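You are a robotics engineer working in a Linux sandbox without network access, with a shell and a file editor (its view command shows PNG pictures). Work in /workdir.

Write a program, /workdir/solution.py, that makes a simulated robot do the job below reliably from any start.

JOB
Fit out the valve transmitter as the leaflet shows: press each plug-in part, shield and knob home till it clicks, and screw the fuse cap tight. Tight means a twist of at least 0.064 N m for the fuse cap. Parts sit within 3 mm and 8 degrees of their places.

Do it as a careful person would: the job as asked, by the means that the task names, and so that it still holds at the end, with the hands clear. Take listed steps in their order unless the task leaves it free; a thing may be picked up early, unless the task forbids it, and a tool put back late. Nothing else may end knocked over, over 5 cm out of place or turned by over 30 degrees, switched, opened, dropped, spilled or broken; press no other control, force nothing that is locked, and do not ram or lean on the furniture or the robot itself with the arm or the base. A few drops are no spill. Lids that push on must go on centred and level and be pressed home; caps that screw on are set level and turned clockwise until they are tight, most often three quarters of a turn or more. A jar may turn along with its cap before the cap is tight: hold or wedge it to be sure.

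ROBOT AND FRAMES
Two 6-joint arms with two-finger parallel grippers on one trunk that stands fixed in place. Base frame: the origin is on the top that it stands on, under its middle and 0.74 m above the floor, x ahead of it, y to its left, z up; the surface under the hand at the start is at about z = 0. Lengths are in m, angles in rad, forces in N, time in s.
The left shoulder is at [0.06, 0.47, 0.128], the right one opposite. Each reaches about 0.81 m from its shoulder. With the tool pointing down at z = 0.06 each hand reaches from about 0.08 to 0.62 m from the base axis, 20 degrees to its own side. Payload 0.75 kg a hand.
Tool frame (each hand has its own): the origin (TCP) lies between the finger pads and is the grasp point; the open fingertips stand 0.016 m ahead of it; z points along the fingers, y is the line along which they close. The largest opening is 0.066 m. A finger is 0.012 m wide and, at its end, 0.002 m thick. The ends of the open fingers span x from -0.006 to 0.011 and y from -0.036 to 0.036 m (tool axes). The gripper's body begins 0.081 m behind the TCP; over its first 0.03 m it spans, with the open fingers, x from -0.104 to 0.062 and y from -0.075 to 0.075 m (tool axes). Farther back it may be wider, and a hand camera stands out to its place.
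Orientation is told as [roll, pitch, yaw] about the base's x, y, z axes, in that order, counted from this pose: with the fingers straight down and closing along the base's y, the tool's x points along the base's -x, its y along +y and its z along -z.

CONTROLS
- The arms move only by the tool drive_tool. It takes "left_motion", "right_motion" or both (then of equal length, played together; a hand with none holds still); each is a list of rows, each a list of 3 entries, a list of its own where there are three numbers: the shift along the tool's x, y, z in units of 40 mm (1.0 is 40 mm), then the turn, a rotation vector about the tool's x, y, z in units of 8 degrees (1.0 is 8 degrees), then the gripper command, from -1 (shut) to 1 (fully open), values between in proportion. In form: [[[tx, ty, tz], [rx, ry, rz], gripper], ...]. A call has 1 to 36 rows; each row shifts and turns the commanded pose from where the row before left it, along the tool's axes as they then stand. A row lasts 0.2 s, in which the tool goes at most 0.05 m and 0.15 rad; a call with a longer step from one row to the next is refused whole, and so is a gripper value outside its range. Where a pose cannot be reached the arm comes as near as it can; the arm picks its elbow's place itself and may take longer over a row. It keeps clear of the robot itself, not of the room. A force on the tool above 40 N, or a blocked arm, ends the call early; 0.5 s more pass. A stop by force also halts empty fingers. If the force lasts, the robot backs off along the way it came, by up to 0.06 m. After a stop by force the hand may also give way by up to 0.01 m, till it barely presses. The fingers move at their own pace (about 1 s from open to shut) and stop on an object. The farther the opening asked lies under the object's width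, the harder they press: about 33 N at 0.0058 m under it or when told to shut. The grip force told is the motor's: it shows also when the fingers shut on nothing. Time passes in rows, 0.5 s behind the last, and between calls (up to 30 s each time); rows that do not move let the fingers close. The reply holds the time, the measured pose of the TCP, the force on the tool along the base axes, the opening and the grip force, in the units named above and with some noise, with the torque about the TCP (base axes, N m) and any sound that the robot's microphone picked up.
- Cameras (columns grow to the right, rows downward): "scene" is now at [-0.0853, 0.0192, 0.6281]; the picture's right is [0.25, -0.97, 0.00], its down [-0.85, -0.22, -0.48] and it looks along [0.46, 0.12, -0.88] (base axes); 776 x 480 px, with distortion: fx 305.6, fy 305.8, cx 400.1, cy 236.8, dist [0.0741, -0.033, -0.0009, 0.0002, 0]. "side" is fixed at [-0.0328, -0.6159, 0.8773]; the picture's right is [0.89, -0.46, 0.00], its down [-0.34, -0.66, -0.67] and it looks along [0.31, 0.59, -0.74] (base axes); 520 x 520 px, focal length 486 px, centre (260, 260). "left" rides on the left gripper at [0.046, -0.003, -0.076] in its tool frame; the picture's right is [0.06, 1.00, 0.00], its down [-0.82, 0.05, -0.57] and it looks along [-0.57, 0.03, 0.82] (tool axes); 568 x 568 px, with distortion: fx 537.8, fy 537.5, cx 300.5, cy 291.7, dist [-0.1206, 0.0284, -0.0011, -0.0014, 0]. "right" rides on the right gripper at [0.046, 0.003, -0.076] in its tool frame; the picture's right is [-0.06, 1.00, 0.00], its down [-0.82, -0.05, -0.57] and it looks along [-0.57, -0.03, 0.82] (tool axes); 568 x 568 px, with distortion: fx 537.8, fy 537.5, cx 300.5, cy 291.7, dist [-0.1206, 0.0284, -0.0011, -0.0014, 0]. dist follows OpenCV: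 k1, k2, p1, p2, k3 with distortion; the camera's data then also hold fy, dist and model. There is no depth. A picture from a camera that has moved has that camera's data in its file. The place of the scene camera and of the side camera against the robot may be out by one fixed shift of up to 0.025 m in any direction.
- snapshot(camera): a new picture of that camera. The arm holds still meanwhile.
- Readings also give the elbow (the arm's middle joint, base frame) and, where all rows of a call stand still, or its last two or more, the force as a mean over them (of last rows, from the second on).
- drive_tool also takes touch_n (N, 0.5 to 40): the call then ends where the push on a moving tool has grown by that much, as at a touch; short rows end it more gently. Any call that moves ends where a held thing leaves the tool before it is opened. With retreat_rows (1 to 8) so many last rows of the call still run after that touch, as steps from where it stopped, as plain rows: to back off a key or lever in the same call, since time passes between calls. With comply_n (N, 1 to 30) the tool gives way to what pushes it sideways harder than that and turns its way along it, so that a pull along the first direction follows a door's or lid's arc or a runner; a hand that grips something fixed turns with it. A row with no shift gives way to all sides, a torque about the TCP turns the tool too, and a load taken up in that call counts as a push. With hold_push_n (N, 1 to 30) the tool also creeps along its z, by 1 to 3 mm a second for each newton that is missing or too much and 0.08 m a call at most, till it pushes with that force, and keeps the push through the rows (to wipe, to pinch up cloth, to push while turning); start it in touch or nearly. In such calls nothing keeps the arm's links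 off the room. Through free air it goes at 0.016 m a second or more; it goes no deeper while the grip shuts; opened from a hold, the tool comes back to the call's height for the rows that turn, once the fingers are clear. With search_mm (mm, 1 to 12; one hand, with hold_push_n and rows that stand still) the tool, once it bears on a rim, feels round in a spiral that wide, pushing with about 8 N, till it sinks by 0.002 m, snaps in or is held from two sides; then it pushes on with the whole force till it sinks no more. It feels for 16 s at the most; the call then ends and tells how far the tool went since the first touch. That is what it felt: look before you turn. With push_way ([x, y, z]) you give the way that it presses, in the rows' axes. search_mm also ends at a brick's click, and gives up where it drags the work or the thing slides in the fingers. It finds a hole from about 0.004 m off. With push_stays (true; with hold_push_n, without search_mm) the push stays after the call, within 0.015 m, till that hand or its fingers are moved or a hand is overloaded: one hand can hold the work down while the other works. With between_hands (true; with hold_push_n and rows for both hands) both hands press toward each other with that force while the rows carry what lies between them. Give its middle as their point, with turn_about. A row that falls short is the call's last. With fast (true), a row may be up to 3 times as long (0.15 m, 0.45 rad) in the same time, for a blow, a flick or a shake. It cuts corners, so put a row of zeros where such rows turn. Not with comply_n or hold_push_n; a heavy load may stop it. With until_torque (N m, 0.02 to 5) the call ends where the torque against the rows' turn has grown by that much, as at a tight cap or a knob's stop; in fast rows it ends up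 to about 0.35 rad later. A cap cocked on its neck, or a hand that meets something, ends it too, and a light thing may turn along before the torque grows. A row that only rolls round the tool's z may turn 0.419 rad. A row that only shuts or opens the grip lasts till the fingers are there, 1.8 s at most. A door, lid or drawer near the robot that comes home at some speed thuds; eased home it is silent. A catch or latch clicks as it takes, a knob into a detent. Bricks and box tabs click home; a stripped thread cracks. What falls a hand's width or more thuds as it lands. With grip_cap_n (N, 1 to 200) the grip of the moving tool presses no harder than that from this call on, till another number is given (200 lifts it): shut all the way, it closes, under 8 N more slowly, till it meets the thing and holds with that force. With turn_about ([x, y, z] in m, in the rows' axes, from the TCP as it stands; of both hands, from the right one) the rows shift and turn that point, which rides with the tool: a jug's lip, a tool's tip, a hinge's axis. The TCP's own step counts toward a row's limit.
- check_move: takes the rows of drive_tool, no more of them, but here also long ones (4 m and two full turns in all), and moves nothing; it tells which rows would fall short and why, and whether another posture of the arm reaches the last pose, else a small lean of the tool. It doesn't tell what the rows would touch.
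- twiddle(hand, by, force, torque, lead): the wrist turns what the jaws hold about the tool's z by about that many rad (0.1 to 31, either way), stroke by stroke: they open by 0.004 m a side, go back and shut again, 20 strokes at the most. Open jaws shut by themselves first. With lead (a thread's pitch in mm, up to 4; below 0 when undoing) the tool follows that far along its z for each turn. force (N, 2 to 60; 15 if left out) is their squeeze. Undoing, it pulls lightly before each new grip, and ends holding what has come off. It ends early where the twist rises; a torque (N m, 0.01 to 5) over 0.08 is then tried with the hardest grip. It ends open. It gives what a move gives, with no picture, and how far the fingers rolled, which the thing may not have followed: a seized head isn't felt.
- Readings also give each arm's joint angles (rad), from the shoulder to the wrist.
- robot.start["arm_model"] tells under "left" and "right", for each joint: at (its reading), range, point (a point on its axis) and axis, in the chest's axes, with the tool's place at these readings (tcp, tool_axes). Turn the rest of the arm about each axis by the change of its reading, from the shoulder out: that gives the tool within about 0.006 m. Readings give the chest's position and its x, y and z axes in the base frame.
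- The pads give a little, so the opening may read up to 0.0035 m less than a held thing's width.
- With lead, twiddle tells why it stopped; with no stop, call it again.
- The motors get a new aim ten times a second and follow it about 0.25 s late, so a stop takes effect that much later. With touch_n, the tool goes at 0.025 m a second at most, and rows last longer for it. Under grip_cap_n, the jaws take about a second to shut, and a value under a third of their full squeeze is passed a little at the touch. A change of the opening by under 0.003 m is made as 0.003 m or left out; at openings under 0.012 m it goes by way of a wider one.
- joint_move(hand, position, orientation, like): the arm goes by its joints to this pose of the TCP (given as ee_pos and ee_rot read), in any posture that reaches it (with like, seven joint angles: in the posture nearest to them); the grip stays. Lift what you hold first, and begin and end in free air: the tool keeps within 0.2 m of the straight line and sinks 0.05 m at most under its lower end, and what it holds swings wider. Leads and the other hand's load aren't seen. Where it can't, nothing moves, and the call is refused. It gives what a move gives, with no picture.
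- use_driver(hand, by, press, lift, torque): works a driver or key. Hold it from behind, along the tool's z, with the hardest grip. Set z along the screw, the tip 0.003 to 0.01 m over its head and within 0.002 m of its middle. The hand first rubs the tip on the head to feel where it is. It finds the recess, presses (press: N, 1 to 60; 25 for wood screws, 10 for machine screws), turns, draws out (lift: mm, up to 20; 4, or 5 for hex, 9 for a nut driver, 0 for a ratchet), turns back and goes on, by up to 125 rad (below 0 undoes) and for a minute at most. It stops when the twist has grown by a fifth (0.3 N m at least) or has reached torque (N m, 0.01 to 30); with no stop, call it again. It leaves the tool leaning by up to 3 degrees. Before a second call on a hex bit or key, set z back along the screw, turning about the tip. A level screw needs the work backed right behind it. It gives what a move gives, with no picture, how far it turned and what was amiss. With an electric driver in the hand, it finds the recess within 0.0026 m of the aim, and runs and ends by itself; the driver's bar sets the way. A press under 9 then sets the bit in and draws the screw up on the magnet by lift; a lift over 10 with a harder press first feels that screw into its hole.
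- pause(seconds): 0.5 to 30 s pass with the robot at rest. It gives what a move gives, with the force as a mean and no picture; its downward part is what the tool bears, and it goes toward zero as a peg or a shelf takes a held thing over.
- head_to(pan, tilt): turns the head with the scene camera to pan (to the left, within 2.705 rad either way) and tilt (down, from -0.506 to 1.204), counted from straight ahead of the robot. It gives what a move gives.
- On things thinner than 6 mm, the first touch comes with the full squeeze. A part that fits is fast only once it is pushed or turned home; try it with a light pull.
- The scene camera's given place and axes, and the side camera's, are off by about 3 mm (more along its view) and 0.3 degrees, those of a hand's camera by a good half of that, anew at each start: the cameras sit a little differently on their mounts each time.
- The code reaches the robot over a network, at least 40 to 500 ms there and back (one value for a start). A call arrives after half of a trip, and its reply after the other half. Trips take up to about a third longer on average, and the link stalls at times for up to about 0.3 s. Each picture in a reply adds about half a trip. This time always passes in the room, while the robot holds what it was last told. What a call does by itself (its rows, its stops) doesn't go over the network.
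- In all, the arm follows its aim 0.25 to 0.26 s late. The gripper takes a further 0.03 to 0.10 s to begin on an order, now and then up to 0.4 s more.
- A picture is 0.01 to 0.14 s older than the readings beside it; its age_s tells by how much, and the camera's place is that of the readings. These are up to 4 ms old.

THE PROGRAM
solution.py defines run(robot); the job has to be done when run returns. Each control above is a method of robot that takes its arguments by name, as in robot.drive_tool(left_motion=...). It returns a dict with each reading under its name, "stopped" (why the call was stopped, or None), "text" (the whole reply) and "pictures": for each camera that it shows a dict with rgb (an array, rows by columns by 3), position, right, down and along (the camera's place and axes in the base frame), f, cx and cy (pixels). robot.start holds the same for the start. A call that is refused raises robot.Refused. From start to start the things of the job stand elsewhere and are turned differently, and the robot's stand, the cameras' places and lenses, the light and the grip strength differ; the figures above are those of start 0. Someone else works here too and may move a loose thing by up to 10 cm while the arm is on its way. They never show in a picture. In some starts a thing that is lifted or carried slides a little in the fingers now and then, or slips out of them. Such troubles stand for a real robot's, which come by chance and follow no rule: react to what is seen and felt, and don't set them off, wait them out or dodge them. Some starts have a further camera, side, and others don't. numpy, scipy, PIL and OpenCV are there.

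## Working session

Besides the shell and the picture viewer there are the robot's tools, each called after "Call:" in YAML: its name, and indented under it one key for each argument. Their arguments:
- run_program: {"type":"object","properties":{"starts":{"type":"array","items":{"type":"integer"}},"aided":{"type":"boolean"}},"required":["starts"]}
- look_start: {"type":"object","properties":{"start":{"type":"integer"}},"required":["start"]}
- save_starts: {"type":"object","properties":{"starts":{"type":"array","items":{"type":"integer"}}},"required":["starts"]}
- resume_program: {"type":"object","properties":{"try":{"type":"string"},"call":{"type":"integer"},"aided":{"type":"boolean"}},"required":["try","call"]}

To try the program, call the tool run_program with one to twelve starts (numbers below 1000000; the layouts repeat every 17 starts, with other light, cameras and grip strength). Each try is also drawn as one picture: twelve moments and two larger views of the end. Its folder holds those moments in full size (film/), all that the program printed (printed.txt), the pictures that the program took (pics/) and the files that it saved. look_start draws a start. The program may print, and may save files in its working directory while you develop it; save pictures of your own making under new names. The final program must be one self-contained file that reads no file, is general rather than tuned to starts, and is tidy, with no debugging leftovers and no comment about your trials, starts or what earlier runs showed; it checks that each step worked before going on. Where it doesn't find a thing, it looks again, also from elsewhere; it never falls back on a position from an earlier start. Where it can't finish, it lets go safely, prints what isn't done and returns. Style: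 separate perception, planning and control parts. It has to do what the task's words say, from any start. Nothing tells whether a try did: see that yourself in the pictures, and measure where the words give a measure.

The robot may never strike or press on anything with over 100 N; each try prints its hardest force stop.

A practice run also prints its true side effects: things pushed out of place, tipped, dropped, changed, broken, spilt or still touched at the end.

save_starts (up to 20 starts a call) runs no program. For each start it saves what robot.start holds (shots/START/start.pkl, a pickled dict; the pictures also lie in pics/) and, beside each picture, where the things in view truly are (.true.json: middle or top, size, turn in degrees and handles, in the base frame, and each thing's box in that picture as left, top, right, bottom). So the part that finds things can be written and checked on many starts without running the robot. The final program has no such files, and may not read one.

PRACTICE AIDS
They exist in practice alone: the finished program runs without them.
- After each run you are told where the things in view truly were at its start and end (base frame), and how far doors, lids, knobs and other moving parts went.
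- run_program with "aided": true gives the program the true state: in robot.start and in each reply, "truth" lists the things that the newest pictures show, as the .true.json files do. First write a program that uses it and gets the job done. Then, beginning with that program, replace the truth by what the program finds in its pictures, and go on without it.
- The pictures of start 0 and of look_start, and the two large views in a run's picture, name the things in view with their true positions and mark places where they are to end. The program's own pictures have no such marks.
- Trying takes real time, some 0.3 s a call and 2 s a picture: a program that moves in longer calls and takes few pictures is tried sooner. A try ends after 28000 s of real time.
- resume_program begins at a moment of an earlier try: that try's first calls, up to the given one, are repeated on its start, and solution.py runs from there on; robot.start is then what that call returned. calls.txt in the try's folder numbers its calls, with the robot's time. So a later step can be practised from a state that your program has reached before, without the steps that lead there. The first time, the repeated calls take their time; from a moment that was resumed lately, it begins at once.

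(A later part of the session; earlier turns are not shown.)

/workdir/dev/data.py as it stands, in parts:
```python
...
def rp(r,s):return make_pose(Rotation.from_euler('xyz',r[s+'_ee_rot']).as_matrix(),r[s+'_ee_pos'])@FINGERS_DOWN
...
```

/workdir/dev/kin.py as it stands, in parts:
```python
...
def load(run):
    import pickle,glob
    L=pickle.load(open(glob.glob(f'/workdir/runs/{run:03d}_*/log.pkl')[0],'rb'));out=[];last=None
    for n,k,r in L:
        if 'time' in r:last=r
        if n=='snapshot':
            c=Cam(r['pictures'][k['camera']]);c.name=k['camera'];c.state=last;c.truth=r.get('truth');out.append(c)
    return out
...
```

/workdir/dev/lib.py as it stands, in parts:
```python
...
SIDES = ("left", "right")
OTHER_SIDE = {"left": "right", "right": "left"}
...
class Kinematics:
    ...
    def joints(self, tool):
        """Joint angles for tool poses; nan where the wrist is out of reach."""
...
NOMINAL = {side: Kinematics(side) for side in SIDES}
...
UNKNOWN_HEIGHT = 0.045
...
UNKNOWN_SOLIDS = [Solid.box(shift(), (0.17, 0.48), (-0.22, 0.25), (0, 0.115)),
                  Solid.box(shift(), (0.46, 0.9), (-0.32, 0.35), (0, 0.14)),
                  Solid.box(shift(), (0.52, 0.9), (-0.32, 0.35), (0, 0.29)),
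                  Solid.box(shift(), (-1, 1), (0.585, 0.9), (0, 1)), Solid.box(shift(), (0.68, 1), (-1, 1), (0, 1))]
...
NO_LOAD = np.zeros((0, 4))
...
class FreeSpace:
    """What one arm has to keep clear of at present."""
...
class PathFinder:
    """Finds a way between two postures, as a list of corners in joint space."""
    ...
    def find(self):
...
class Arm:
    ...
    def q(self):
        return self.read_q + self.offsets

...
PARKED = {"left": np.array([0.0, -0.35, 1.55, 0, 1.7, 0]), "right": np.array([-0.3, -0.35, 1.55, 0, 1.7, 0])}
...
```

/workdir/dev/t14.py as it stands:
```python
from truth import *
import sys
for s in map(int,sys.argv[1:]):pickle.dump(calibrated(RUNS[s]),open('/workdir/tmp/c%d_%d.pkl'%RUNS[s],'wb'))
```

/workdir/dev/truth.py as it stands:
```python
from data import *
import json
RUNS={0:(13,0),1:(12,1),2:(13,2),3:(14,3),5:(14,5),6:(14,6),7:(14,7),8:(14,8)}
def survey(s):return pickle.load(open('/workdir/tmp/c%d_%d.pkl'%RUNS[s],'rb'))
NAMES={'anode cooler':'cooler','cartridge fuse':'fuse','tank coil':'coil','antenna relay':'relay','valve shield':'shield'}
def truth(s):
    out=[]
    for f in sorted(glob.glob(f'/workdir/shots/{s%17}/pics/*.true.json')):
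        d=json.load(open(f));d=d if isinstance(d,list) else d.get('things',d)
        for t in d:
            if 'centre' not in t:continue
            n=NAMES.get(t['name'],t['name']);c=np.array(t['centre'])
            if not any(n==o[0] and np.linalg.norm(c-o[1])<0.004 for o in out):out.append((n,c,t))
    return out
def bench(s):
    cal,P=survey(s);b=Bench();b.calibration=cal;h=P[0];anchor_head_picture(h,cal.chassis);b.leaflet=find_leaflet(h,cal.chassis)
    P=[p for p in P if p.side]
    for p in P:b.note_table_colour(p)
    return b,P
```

```bash
cd /workdir/dev && export OMP_NUM_THREADS=1 OPENBLAS_NUM_THREADS=1; cat > t20.py <<'E'
from data import *
np.set_printoptions(precision=3,suppress=True,linewidth=200)
for s in range(17):
    st=pickle.load(open(f'/workdir/shots/{s}/start.pkl','rb'));q={d:NOMINAL[d].joints(rp(st,d)) for d in SIDES};out=[]
    for d in SIDES:
        sp=FreeSpace(NOMINAL[d],np.zeros(6),UNKNOWN_HEIGHT,list(UNKNOWN_SOLIDS),q[OTHER_SIDE[d]])
        pf=PathFinder(sp,np.clip(q[d],sp.low+.002,sp.high-.002),PARKED[d],0.066,NO_LOAD);w=pf.find();out+=[d,np.array(st[d+'_ee_pos']),pf.end_gaps,w and len(w)]
        if w:q[d]=PARKED[d]
    print(s,*out)
E
python t20.py
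```

```text
0 left [0.281 0.217 0.293] [0.036 0.03 ] 2 right [ 0.396 -0.47   0.204] [0.036 0.036] 2
1 left [0.313 0.168 0.239] [0.036 0.03 ] 2 right [ 0.283 -0.066  0.283] [0.036 0.036] 2
2 left [0.323 0.146 0.239] [0.036 0.03 ] 2 right [ 0.327 -0.136  0.276] [0.036 0.036] 2
3 left [0.357 0.218 0.24 ] [0.036 0.03 ] 2 right [ 0.331 -0.125  0.238] [0.036 0.036] 2
4 left [0.363 0.258 0.24 ] [0.036 0.03 ] 2 right [ 0.352 -0.042  0.237] [0.034 0.036] 2
5 left [0.317 0.159 0.261] [0.032 0.03 ] 2 right [ 0.347 -0.072  0.238] [0.036 0.036] 2
6 left [0.323 0.267 0.267] [0.036 0.03 ] 2 right [ 0.288 -0.034  0.237] [0.036 0.036] 2
7 left [0.327 0.137 0.239] [0.026 0.03 ] 2 right [ 0.343 -0.09   0.238] [0.036 0.036] 2
8 left [0.344 0.237 0.24 ] [0.036 0.03 ] 2 right [ 0.372 -0.658  0.227] [0.036 0.036] 2
9 left [0.312 0.169 0.27 ] [0.036 0.03 ] 2 right [ 0.329 -0.131  0.239] [0.036 0.036] 2
10 left [0.338 0.107 0.239] [0.036 0.03 ] 2 right [ 0.312 -0.169  0.239] [0.036 0.036] 2
11 left [0.31  0.172 0.28 ] [0.036 0.03 ] 2 right [ 0.342 -0.093  0.239] [0.036 0.036] 2
12 left [0.304 0.181 0.24 ] [0.036 0.03 ] 2 right [ 0.348 -0.07   0.237] [0.036 0.036] 2
13 left [0.3   0.189 0.267] [0.023 0.03 ] 2 right [ 0.288 -0.031  0.238] [0.036 0.036] 2
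14 left [0.321 0.152 0.239] [0.036 0.03 ] 2 right [ 0.327 -0.137  0.239] [0.036 0.036] 2
15 left [0.276 0.091 0.285] [0.027 0.03 ] 2 right [ 0.328 -0.133  0.277] [0.036 0.036] 2
16 left [0.308 0.284 0.301] [0.036 0.03 ] 2 right [ 0.289 -0.025  0.238] [0.036 0.036] 2
```

Call:
run_program:
  starts: [4,9,10,11,12,13,14,15,16]
  aided: true

```text
start 4: the program ran to its end; ended at 330 s after 115 calls; force stops 0; side effects: none; picture: runs/017_start4/film.png
truly, at the start (base frame, m): anode cooler middle [0.388, 0.266, 0.009], turned -55.0 degrees; anode cooler middle [0.123, 0.346, 0.009], turned 68.0 degrees; cartridge fuse middle [0.2, -0.262, 0.019], turned -118.0 degrees; output valve middle [0.454, 0.239, 0.018], turned 2.0 degrees; output valve middle [0.478, 0.356, 0.018], turned -37.0 degrees; tank coil middle [0.443, 0.053, 0.015], turned -178.0 degrees; antenna relay middle [0.138, 0.214, 0.014], turned -97.0 degrees; small valve middle [0.347, -0.143, 0.01], turned 2.0 degrees; valve shield middle [0.453, -0.037, 0.016], turned -93.0 degrees; small valve middle [0.279, -0.333, 0.011], turned 100.0 degrees; valve shield middle [0.366, -0.3, 0.016], turned -140.0 degrees; small valve middle [0.441, -0.199, 0.01], turned 89.0 degrees; valve shield middle [0.475, -0.416, 0.016], turned -76.0 degrees; red crystal middle [0.146, -0.085, 0.005], turned -175.0 degrees; yellow crystal middle [0.417, -0.409, 0.005], turned 6.0 degrees; blue crystal middle [0.455, -0.108, 0.005], turned -54.0 degrees
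truly, at the end (base frame, m): anode cooler middle [0.388, 0.266, 0.009], turned -55.0 degrees; anode cooler middle [0.123, 0.346, 0.009], turned 68.0 degrees; cartridge fuse middle [0.2, -0.262, 0.019], turned -118.0 degrees; output valve middle [0.454, 0.239, 0.018], turned 2.0 degrees; output valve middle [0.478, 0.356, 0.018], turned -37.0 degrees; tank coil middle [0.443, 0.053, 0.015], turned -178.0 degrees; antenna relay middle [0.138, 0.214, 0.014], turned -97.0 degrees; small valve middle [0.347, -0.143, 0.01], turned 2.0 degrees; valve shield middle [0.453, -0.037, 0.016], turned -93.0 degrees; small valve middle [0.279, -0.333, 0.011], turned 100.0 degrees; valve shield middle [0.366, -0.3, 0.016], turned -140.0 degrees; small valve middle [0.441, -0.199, 0.01], turned 89.0 degrees; valve shield middle [0.475, -0.416, 0.016], turned -76.0 degrees; red crystal middle [0.146, -0.085, 0.005], turned -175.0 degrees; yellow crystal middle [0.417, -0.409, 0.005], turned 6.0 degrees; blue crystal middle [0.455, -0.108, 0.005], turned -54.0 degrees

start 9: the program ran to its end; ended at 286 s after 109 calls; force stops 0; side effects: none; picture: runs/017_start9/film.png
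truly, at the start (base frame, m): anode cooler middle [0.148, 0.187, 0.009], turned 37.0 degrees; anode cooler middle [0.214, 0.499, 0.009], turned 12.0 degrees; cartridge fuse middle [0.454, -0.398, 0.019], turned 154.0 degrees; output valve middle [0.482, 0.327, 0.018], turned 130.0 degrees; output valve middle [0.428, 0.449, 0.018], turned -161.0 degrees; tank coil middle [0.399, 0.28, 0.015], turned -75.0 degrees; antenna relay middle [0.076, 0.206, 0.014], turned 138.0 degrees; small valve middle [0.098, -0.167, 0.01], turned 6.0 degrees; valve shield middle [0.299, -0.47, 0.016], turned 70.0 degrees; small valve middle [0.476, -0.342, 0.01], turned -26.0 degrees; valve shield middle [0.144, -0.079, 0.016], turned 104.0 degrees; small valve middle [0.408, -0.33, 0.01], turned -169.0 degrees; valve shield middle [0.042, -0.315, 0.016], turned -17.0 degrees; red crystal middle [0.429, -0.141, 0.005], turned 168.0 degrees; yellow crystal middle [0.413, -0.236, 0.005], turned -93.0 degrees; blue crystal middle [0.364, -0.162, 0.005], turned 8.0 degrees
truly, at the end (base frame, m): anode cooler middle [0.148, 0.187, 0.009], turned 37.0 degrees; anode cooler middle [0.214, 0.499, 0.009], turned 12.0 degrees; cartridge fuse middle [0.454, -0.398, 0.019], turned 154.0 degrees; output valve middle [0.482, 0.327, 0.018], turned 130.0 degrees; output valve middle [0.428, 0.449, 0.018], turned -161.0 degrees; tank coil middle [0.399, 0.28, 0.015], turned -75.0 degrees; antenna relay middle [0.076, 0.206, 0.014], turned 138.0 degrees; small valve middle [0.098, -0.167, 0.01], turned 6.0 degrees; valve shield middle [0.299, -0.47, 0.016], turned 70.0 degrees; small valve middle [0.476, -0.342, 0.01], turned -26.0 degrees; valve shield middle [0.144, -0.079, 0.016], turned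 104.0 degrees; small valve middle [0.408, -0.33, 0.01], turned -169.0 degrees; valve shield middle [0.042, -0.315, 0.016], turned -17.0 degrees; red crystal middle [0.429, -0.141, 0.005], turned 168.0 degrees; yellow crystal middle [0.413, -0.236, 0.005], turned -93.0 degrees; blue crystal middle [0.364, -0.162, 0.005], turned 8.0 degrees

start 10: the program ran to its end; ended at 306 s after 120 calls; force stops 0; side effects: none; picture: runs/017_start10/film.png
truly, at the start (base frame, m): anode cooler middle [0.133, -0.024, 0.009], turned 167.0 degrees; anode cooler middle [0.152, 0.366, 0.009], turned -40.0 degrees; cartridge fuse middle [0.215, -0.114, 0.019], turned -46.0 degrees; output valve middle [0.516, 0.473, 0.018], turned 106.0 degrees; output valve middle [0.145, 0.192, 0.018], turned -78.0 degrees; tank coil middle [0.35, 0.496, 0.015], turned 91.0 degrees; antenna relay middle [0.468, 0.289, 0.014], turned -103.0 degrees; small valve middle [0.613, -0.218, 0.01], turned -22.0 degrees; valve shield middle [0.499, -0.195, 0.016], turned -140.0 degrees; small valve middle [0.493, -0.287, 0.01], turned -18.0 degrees; valve shield middle [0.163, -0.347, 0.016], turned -136.0 degrees; small valve middle [0.479, -0.027, 0.01], turned 151.0 degrees; valve shield middle [0.213, -0.429, 0.016], turned -157.0 degrees; red crystal middle [0.212, -0.275, 0.005], turned 41.0 degrees; yellow crystal middle [0.468, -0.415, 0.005], turned -30.0 degrees; blue crystal middle [0.268, -0.488, 0.005], turned 73.0 degrees
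truly, at the end (base frame, m): anode cooler middle [0.133, -0.024, 0.009], turned 167.0 degrees; anode cooler middle [0.152, 0.366, 0.009], turned -40.0 degrees; cartridge fuse middle [0.215, -0.114, 0.019], turned -46.0 degrees; output valve middle [0.516, 0.473, 0.018], turned 106.0 degrees; output valve middle [0.145, 0.192, 0.018], turned -78.0 degrees; tank coil middle [0.35, 0.496, 0.015], turned 91.0 degrees; antenna relay middle [0.468, 0.289, 0.014], turned -103.0 degrees; small valve middle [0.613, -0.218, 0.01], turned -22.0 degrees; valve shield middle [0.499, -0.195, 0.016], turned -140.0 degrees; small valve middle [0.493, -0.287, 0.01], turned -18.0 degrees; valve shield middle [0.163, -0.347, 0.016], turned -136.0 degrees; small valve middle [0.479, -0.027, 0.01], turned 151.0 degrees; valve shield middle [0.213, -0.429, 0.016], turned -157.0 degrees; red crystal middle [0.212, -0.275, 0.005], turned 41.0 degrees; yellow crystal middle [0.468, -0.415, 0.005], turned -30.0 degrees; blue crystal middle [0.268, -0.488, 0.005], turned 73.0 degrees

start 11: the program ran to its end; ended at 329 s after 118 calls; force stops 0; side effects: none; picture: runs/017_start11/film.png
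truly, at the start (base frame, m): anode cooler middle [0.17, 0.154, 0.009], turned 105.0 degrees; anode cooler middle [0.48, 0.3, 0.009], turned -45.0 degrees; cartridge fuse middle [0.19, -0.349, 0.019], turned -101.0 degrees; output valve middle [0.186, 0.017, 0.018], turned 174.0 degrees; output valve middle [0.256, 0.416, 0.018], turned 19.0 degrees; tank coil middle [0.464, 0.211, 0.015], turned -97.0 degrees; antenna relay middle [0.499, 0.359, 0.014], turned 165.0 degrees; small valve middle [0.452, -0.273, 0.01], turned -83.0 degrees; valve shield middle [0.416, -0.332, 0.016], turned -142.0 degrees; small valve middle [0.184, -0.144, 0.01], turned -23.0 degrees; valve shield middle [0.461, -0.199, 0.016], turned -105.0 degrees; small valve middle [0.508, -0.369, 0.01], turned 0.0 degrees; valve shield middle [0.452, -0.442, 0.016], turned 83.0 degrees; red crystal middle [0.25, -0.415, 0.005], turned 97.0 degrees; yellow crystal middle [0.362, -0.399, 0.005], turned 1.0 degrees; blue crystal middle [0.314, -0.467, 0.005], turned 53.0 degrees
truly, at the end (base frame, m): anode cooler middle [0.17, 0.154, 0.009], turned 105.0 degrees; anode cooler middle [0.48, 0.3, 0.009], turned -45.0 degrees; cartridge fuse middle [0.19, -0.349, 0.019], turned -101.0 degrees; output valve middle [0.186, 0.017, 0.018], turned 174.0 degrees; output valve middle [0.256, 0.416, 0.018], turned 19.0 degrees; tank coil middle [0.464, 0.211, 0.015], turned -97.0 degrees; antenna relay middle [0.499, 0.359, 0.014], turned 165.0 degrees; small valve middle [0.452, -0.273, 0.01], turned -83.0 degrees; valve shield middle [0.416, -0.332, 0.016], turned -142.0 degrees; small valve middle [0.184, -0.144, 0.01], turned -23.0 degrees; valve shield middle [0.461, -0.199, 0.016], turned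 -105.0 degrees; small valve middle [0.508, -0.369, 0.01], turned 0.0 degrees; valve shield middle [0.452, -0.442, 0.016], turned 83.0 degrees; red crystal middle [0.25, -0.415, 0.005], turned 97.0 degrees; yellow crystal middle [0.362, -0.399, 0.005], turned 1.0 degrees; blue crystal middle [0.314, -0.467, 0.005], turned 53.0 degrees

start 12: the program ran to its end; ended at 318 s after 121 calls; force stops 0; side effects: none; picture: runs/017_start12/film.png
truly, at the start (base frame, m): anode cooler middle [0.387, 0.492, 0.009], turned -42.0 degrees; anode cooler middle [0.201, 0.133, 0.009], turned -57.0 degrees; cartridge fuse middle [0.118, 0.023, 0.019], turned 7.0 degrees; output valve middle [0.297, 0.38, 0.018], turned 134.0 degrees; output valve middle [0.486, 0.323, 0.018], turned -45.0 degrees; tank coil middle [0.493, 0.216, 0.015], turned -95.0 degrees; antenna relay middle [0.495, 0.085, 0.014], turned 33.0 degrees; small valve middle [0.222, -0.488, 0.01], turned -81.0 degrees; valve shield middle [0.446, -0.366, 0.016], turned -143.0 degrees; small valve middle [0.48, -0.163, 0.01], turned -30.0 degrees; valve shield middle [0.535, -0.327, 0.016], turned 177.0 degrees; small valve middle [0.157, -0.301, 0.01], turned -164.0 degrees; valve shield middle [0.453, -0.227, 0.016], turned 0.0 degrees; red crystal middle [0.547, -0.432, 0.005], turned 136.0 degrees; yellow crystal middle [0.163, -0.242, 0.005], turned 176.0 degrees; blue crystal middle [0.504, -0.095, 0.005], turned -179.0 degrees
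truly, at the end (base frame, m): anode cooler middle [0.387, 0.492, 0.009], turned -42.0 degrees; anode cooler middle [0.201, 0.133, 0.009], turned -57.0 degrees; cartridge fuse middle [0.118, 0.023, 0.019], turned 7.0 degrees; output valve middle [0.297, 0.38, 0.018], turned 134.0 degrees; output valve middle [0.486, 0.323, 0.018], turned -45.0 degrees; tank coil middle [0.493, 0.216, 0.015], turned -95.0 degrees; antenna relay middle [0.495, 0.085, 0.014], turned 33.0 degrees; small valve middle [0.222, -0.488, 0.01], turned -81.0 degrees; valve shield middle [0.446, -0.366, 0.016], turned -143.0 degrees; small valve middle [0.48, -0.163, 0.01], turned -30.0 degrees; valve shield middle [0.535, -0.327, 0.016], turned 177.0 degrees; small valve middle [0.157, -0.301, 0.01], turned -164.0 degrees; valve shield middle [0.453, -0.227, 0.016], turned 0.0 degrees; red crystal middle [0.547, -0.432, 0.005], turned 136.0 degrees; yellow crystal middle [0.163, -0.242, 0.005], turned 176.0 degrees; blue crystal middle [0.504, -0.095, 0.005], turned -179.0 degrees

start 13: the program ran to its end; ended at 294 s after 113 calls; force stops 0; side effects: none; picture: runs/017_start13/film.png
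truly, at the start (base frame, m): anode cooler middle [0.268, 0.464, 0.009], turned -165.0 degrees; anode cooler middle [0.537, 0.412, 0.009], turned 129.0 degrees; cartridge fuse middle [0.193, -0.442, 0.019], turned -81.0 degrees; output valve middle [0.53, 0.279, 0.018], turned -167.0 degrees; output valve middle [0.217, 0.079, 0.018], turned -30.0 degrees; tank coil middle [0.333, 0.363, 0.015], turned -9.0 degrees; antenna relay middle [0.467, 0.283, 0.014], turned -64.0 degrees; small valve middle [0.185, -0.375, 0.01], turned 141.0 degrees; valve shield middle [0.574, -0.299, 0.016], turned 110.0 degrees; small valve middle [0.243, -0.348, 0.01], turned -27.0 degrees; valve shield middle [0.479, -0.258, 0.016], turned -177.0 degrees; small valve middle [0.424, -0.449, 0.01], turned -38.0 degrees; valve shield middle [0.197, -0.213, 0.016], turned 118.0 degrees; red crystal middle [0.506, -0.311, 0.005], turned -33.0 degrees; yellow crystal middle [0.256, -0.415, 0.005], turned -121.0 degrees; blue crystal middle [0.147, -0.029, 0.005], turned 6.0 degrees
truly, at the end (base frame, m): anode cooler middle [0.268, 0.464, 0.009], turned -165.0 degrees; anode cooler middle [0.537, 0.412, 0.009], turned 129.0 degrees; cartridge fuse middle [0.193, -0.442, 0.019], turned -81.0 degrees; output valve middle [0.53, 0.279, 0.018], turned -167.0 degrees; output valve middle [0.217, 0.079, 0.018], turned -30.0 degrees; tank coil middle [0.333, 0.363, 0.015], turned -9.0 degrees; antenna relay middle [0.467, 0.283, 0.014], turned -64.0 degrees; small valve middle [0.185, -0.375, 0.01], turned 141.0 degrees; valve shield middle [0.574, -0.299, 0.016], turned 110.0 degrees; small valve middle [0.243, -0.348, 0.01], turned -27.0 degrees; valve shield middle [0.479, -0.258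, 0.016], turned -177.0 degrees; small valve middle [0.424, -0.449, 0.01], turned -38.0 degrees; valve shield middle [0.197, -0.213, 0.016], turned 118.0 degrees; red crystal middle [0.506, -0.311, 0.005], turned -33.0 degrees; yellow crystal middle [0.256, -0.415, 0.005], turned -121.0 degrees; blue crystal middle [0.147, -0.029, 0.005], turned 6.0 degrees

start 14: the program ran to its end; ended at 267 s after 108 calls; force stops 0; side effects: none; picture: runs/017_start14/film.png
truly, at the start (base frame, m): anode cooler middle [0.431, 0.145, 0.009], turned -90.0 degrees; anode cooler middle [0.177, 0.433, 0.009], turned -83.0 degrees; cartridge fuse middle [0.379, -0.247, 0.019], turned -33.0 degrees; output valve middle [0.438, 0.372, 0.018], turned 3.0 degrees; output valve middle [0.294, 0.496, 0.018], turned -132.0 degrees; tank coil middle [0.509, 0.259, 0.015], turned -136.0 degrees; antenna relay middle [0.127, 0.203, 0.014], turned 170.0 degrees; small valve middle [0.449, 0.001, 0.01], turned -56.0 degrees; valve shield middle [0.391, -0.483, 0.016], turned -152.0 degrees; small valve middle [0.084, -0.07, 0.01], turned 27.0 degrees; valve shield middle [0.445, -0.078, 0.016], turned 85.0 degrees; small valve middle [0.495, -0.366, 0.01], turned -175.0 degrees; valve shield middle [0.411, -0.394, 0.016], turned 124.0 degrees; red crystal middle [0.237, -0.437, 0.005], turned -72.0 degrees; yellow crystal middle [0.309, -0.387, 0.005], turned 127.0 degrees; blue crystal middle [0.247, -0.39, 0.005], turned -106.0 degrees
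truly, at the end (base frame, m): anode cooler middle [0.177, 0.433, 0.009], turned -83.0 degrees; cartridge fuse middle [0.379, -0.247, 0.019], turned -33.0 degrees; output valve middle [0.438, 0.372, 0.018], turned 3.0 degrees; output valve middle [0.294, 0.496, 0.018], turned -132.0 degrees; tank coil middle [0.509, 0.259, 0.015], turned -136.0 degrees; antenna relay middle [0.127, 0.203, 0.014], turned 170.0 degrees; small valve middle [0.449, 0.001, 0.01], turned -56.0 degrees; valve shield middle [0.391, -0.483, 0.016], turned -152.0 degrees; small valve middle [0.084, -0.07, 0.01], turned 27.0 degrees; valve shield middle [0.445, -0.078, 0.016], turned 85.0 degrees; small valve middle [0.495, -0.366, 0.01], turned -175.0 degrees; valve shield middle [0.411, -0.394, 0.016], turned 124.0 degrees; red crystal middle [0.237, -0.437, 0.005], turned -72.0 degrees; yellow crystal middle [0.309, -0.387, 0.005], turned 127.0 degrees; blue crystal middle [0.247, -0.39, 0.005], turned -106.0 degrees; fuse cap middle [0.417, 0.262, 0.016], turned 91.0 degrees

start 15: the program ran to its end; ended at 305 s after 116 calls; force stops 0; side effects: none; picture: runs/017_start15/film.png
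truly, at the start (base frame, m): anode cooler middle [0.209, 0.354, 0.009], turned 175.0 degrees; anode cooler middle [0.297, 0.389, 0.009], turned 93.0 degrees; cartridge fuse middle [0.424, -0.325, 0.019], turned 20.0 degrees; output valve middle [0.207, 0.042, 0.018], turned 23.0 degrees; output valve middle [0.111, 0.143, 0.018], turned -119.0 degrees; tank coil middle [0.477, 0.214, 0.015], turned -84.0 degrees; antenna relay middle [0.465, 0.354, 0.014], turned -105.0 degrees; small valve middle [0.204, -0.302, 0.01], turned 23.0 degrees; valve shield middle [0.445, -0.503, 0.016], turned 33.0 degrees; small valve middle [0.183, -0.122, 0.01], turned 160.0 degrees; valve shield middle [0.083, -0.179, 0.016], turned -107.0 degrees; small valve middle [0.527, -0.426, 0.01], turned -60.0 degrees; valve shield middle [0.392, -0.398, 0.016], turned 86.0 degrees; red crystal middle [0.465, -0.371, 0.005], turned 65.0 degrees; yellow crystal middle [0.462, -0.272, 0.005], turned -99.0 degrees; blue crystal middle [0.287, -0.482, 0.005], turned -7.0 degrees
truly, at the end (base frame, m): anode cooler middle [0.209, 0.354, 0.009], turned 175.0 degrees; anode cooler middle [0.297, 0.389, 0.009], turned 93.0 degrees; cartridge fuse middle [0.424, -0.325, 0.019], turned 20.0 degrees; output valve middle [0.207, 0.042, 0.018], turned 23.0 degrees; output valve middle [0.111, 0.143, 0.018], turned -119.0 degrees; tank coil middle [0.477, 0.214, 0.015], turned -84.0 degrees; antenna relay middle [0.465, 0.354, 0.014], turned -105.0 degrees; small valve middle [0.204, -0.302, 0.01], turned 23.0 degrees; valve shield middle [0.445, -0.503, 0.016], turned 33.0 degrees; small valve middle [0.183, -0.122, 0.01], turned 160.0 degrees; valve shield middle [0.083, -0.179, 0.016],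 turned -107.0 degrees; small valve middle [0.527, -0.426, 0.01], turned -60.0 degrees; valve shield middle [0.392, -0.398, 0.016], turned 86.0 degrees; red crystal middle [0.465, -0.371, 0.005], turned 65.0 degrees; yellow crystal middle [0.462, -0.272, 0.005], turned -99.0 degrees; blue crystal middle [0.287, -0.482, 0.005], turned -7.0 degrees

start 16: the program ran to its end; ended at 294 s after 118 calls; force stops 0; side effects: none; picture: runs/017_start16/film.png
truly, at the start (base frame, m): anode cooler middle [0.486, 0.212, 0.009], turned 150.0 degrees; anode cooler middle [0.386, 0.487, 0.009], turned -107.0 degrees; cartridge fuse middle [0.435, -0.486, 0.019], turned 52.0 degrees; output valve middle [0.247, 0.334, 0.018], turned 170.0 degrees; output valve middle [0.523, 0.341, 0.018], turned -19.0 degrees; tank coil middle [0.109, 0.195, 0.015], turned -69.0 degrees; antenna relay middle [0.38, 0.425, 0.014], turned 143.0 degrees; small valve middle [0.501, -0.473, 0.01], turned 12.0 degrees; valve shield middle [0.118, -0.093, 0.016], turned -100.0 degrees; small valve middle [0.484, -0.027, 0.01], turned 75.0 degrees; valve shield middle [0.141, -0.252, 0.016], turned -109.0 degrees; small valve middle [0.521, -0.249, 0.01], turned -123.0 degrees; valve shield middle [0.207, -0.239, 0.016], turned 88.0 degrees; red crystal middle [0.44, -0.379, 0.005], turned 81.0 degrees; yellow crystal middle [0.215, 0.028, 0.005], turned -89.0 degrees; blue crystal middle [0.433, -0.205, 0.005], turned -141.0 degrees
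truly, at the end (base frame, m): anode cooler middle [0.486, 0.212, 0.009], turned 150.0 degrees; anode cooler middle [0.386, 0.487, 0.009], turned -107.0 degrees; cartridge fuse middle [0.435, -0.486, 0.019], turned 52.0 degrees; output valve middle [0.247, 0.334, 0.018], turned 170.0 degrees; output valve middle [0.523, 0.341, 0.018], turned -19.0 degrees; tank coil middle [0.109, 0.195, 0.015], turned -69.0 degrees; antenna relay middle [0.38, 0.425, 0.014], turned 143.0 degrees; small valve middle [0.501, -0.473, 0.01], turned 12.0 degrees; valve shield middle [0.118, -0.093, 0.016], turned -100.0 degrees; small valve middle [0.484, -0.027, 0.01], turned 75.0 degrees; valve shield middle [0.141, -0.252, 0.016], turned -109.0 degrees; small valve middle [0.521, -0.249, 0.01], turned -123.0 degrees; valve shield middle [0.207, -0.239, 0.016], turned 88.0 degrees; red crystal middle [0.44, -0.379, 0.005], turned 81.0 degrees; yellow crystal middle [0.215, 0.028, 0.005], turned -89.0 degrees; blue crystal middle [0.433, -0.205, 0.005], turned -141.0 degrees
```

```bash
cd /workdir/dev && export OMP_NUM_THREADS=1 OPENBLAS_NUM_THREADS=1; sed -i 's/^RUNS=.*/RUNS={0:(13,0),1:(12,1),2:(13,2),**{s:(14,s) for s in(3,5,6,7,8)},**{s:(17,s) for s in(4,9,10,11,12,13,14,15,16)}}/' truth.py
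(python t14.py 4 9 10 11 12 && python t15.py 4 9 10 11 12) > ../tmp/o1 2>&1 &
(python t14.py 13 14 15 16 && python t15.py 13 14 15 16) > ../tmp/o2 2>&1; wait; cat ../tmp/o1 ../tmp/o2
```

```text
4 19 t 15 shift [ 0.7  -0.28 -0.02] res [1.  0.7 0.8 0.8 0.7 1.  0.1 2.4 0.9 6.  1.1 0.9 0.8 0.9 0.2 0.7] 
    [0.6  0.53 0.5  0.54 0.35 0.45 0.41 0.3  0.73 0.7  0.68 0.69 0.46 0.66 0.7  0.64 0.68 0.63 0.68]
9 19 t 14 shift [-2.46  0.22 -0.27] res [2.1 2.2 1.8 1.6 1.1 1.5 1.3 1.3 1.4 0.3 2.5 1.2 0.3 0.2 0.4 1.2] 
    [0.56 0.52 0.45 0.64 0.59 0.47 0.46 0.45 0.76 0.73 0.72 0.73 0.42 0.6  0.73 0.69 0.73 0.66 0.72]
10 19 t 17 shift [-1.08  2.59 -0.38] res [4.2 8.2 7.6 3.7 2.7 3.9 6.3 2.6 3.1 3.5 2.9 6.2 2.4 4.3 4.6 1. ] 
    [0.52 0.58 0.54 0.62 0.52 0.58 0.5  0.48 0.71 0.71 0.7  0.5  0.32 0.67 0.73 0.65 0.62 0.68 0.61]
11 19 t 16 shift [-1.52 -2.3  -0.3 ] res [3.7 2.1 2.1 0.2 0.4 0.7 3.4 0.2 1.  0.6 2.3 2.5 1.2 0.4 0.2 1.1] 
    [0.6  0.56 0.52 0.55 0.55 0.5  0.47 0.43 0.76 0.75 0.7  0.64 0.48 0.6  0.7  0.65 0.58 0.61 0.63]
12 19 t 16 shift [ 3.87  2.85 -0.52] res [3.  4.8 2.2 1.4 3.1 2.6 2.  2.9 1.1 3.7 1.7 3.6 3.3 2.5 0.9 2.1] 
    [0.63 0.53 0.39 0.52 0.48 0.48 0.47 0.44 0.78 0.7  0.7  0.59 0.43 0.6  0.74 0.68 0.69 0.66 0.72]
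13 19 t 14 shift [-2.34  1.72 -0.13] res [0.7 0.4 1.4 0.6 1.  0.4 1.2 1.3 1.1 1.2 1.4 1.2 0.4 1.5 0.4 0.5] 
    [0.58 0.56 0.49 0.5  0.42 0.46 0.46 0.47 0.75 0.74 0.74 0.53 0.41 0.65 0.68 0.64 0.65 0.55 0.73]
14 19 t 15 shift [-1.64 -0.78 -0.42] res [0.7 0.3 1.  0.7 0.2 0.3 0.6 0.6 0.4 0.5 0.3 1.  0.4 0.1 0.5 0.8] 
    [0.59 0.57 0.49 0.6  0.53 0.5  0.46 0.45 0.75 0.75 0.69 0.63 0.45 0.55 0.72 0.68 0.65 0.69 0.67]
15 18 t 16 shift [-5.15 -2.24 -0.52] res [2.4 3.3 4.4 1.8 1.9 2.9 5.4 1.5 2.8 1.  5.4 5.7 1.8 2.  2.1] 
    [0.63 0.59 0.52 0.62 0.61 0.49 0.42 0.43 0.72 0.71 0.67 0.59 0.58 0.71 0.68 0.65 0.47 0.65]
16 19 t 16 shift [ 2.37 -1.77 -0.42] res [3.7 3.4 4.  2.5 3.  2.4 3.7 0.7 1.6 2.6 4.2 2.3 2.2 2.2 1.2 2.8] 
    [0.61 0.59 0.54 0.6  0.5  0.51 0.47 0.44 0.78 0.73 0.7  0.62 0.4  0.55 0.69 0.62 0.65 0.61 0.65]
```

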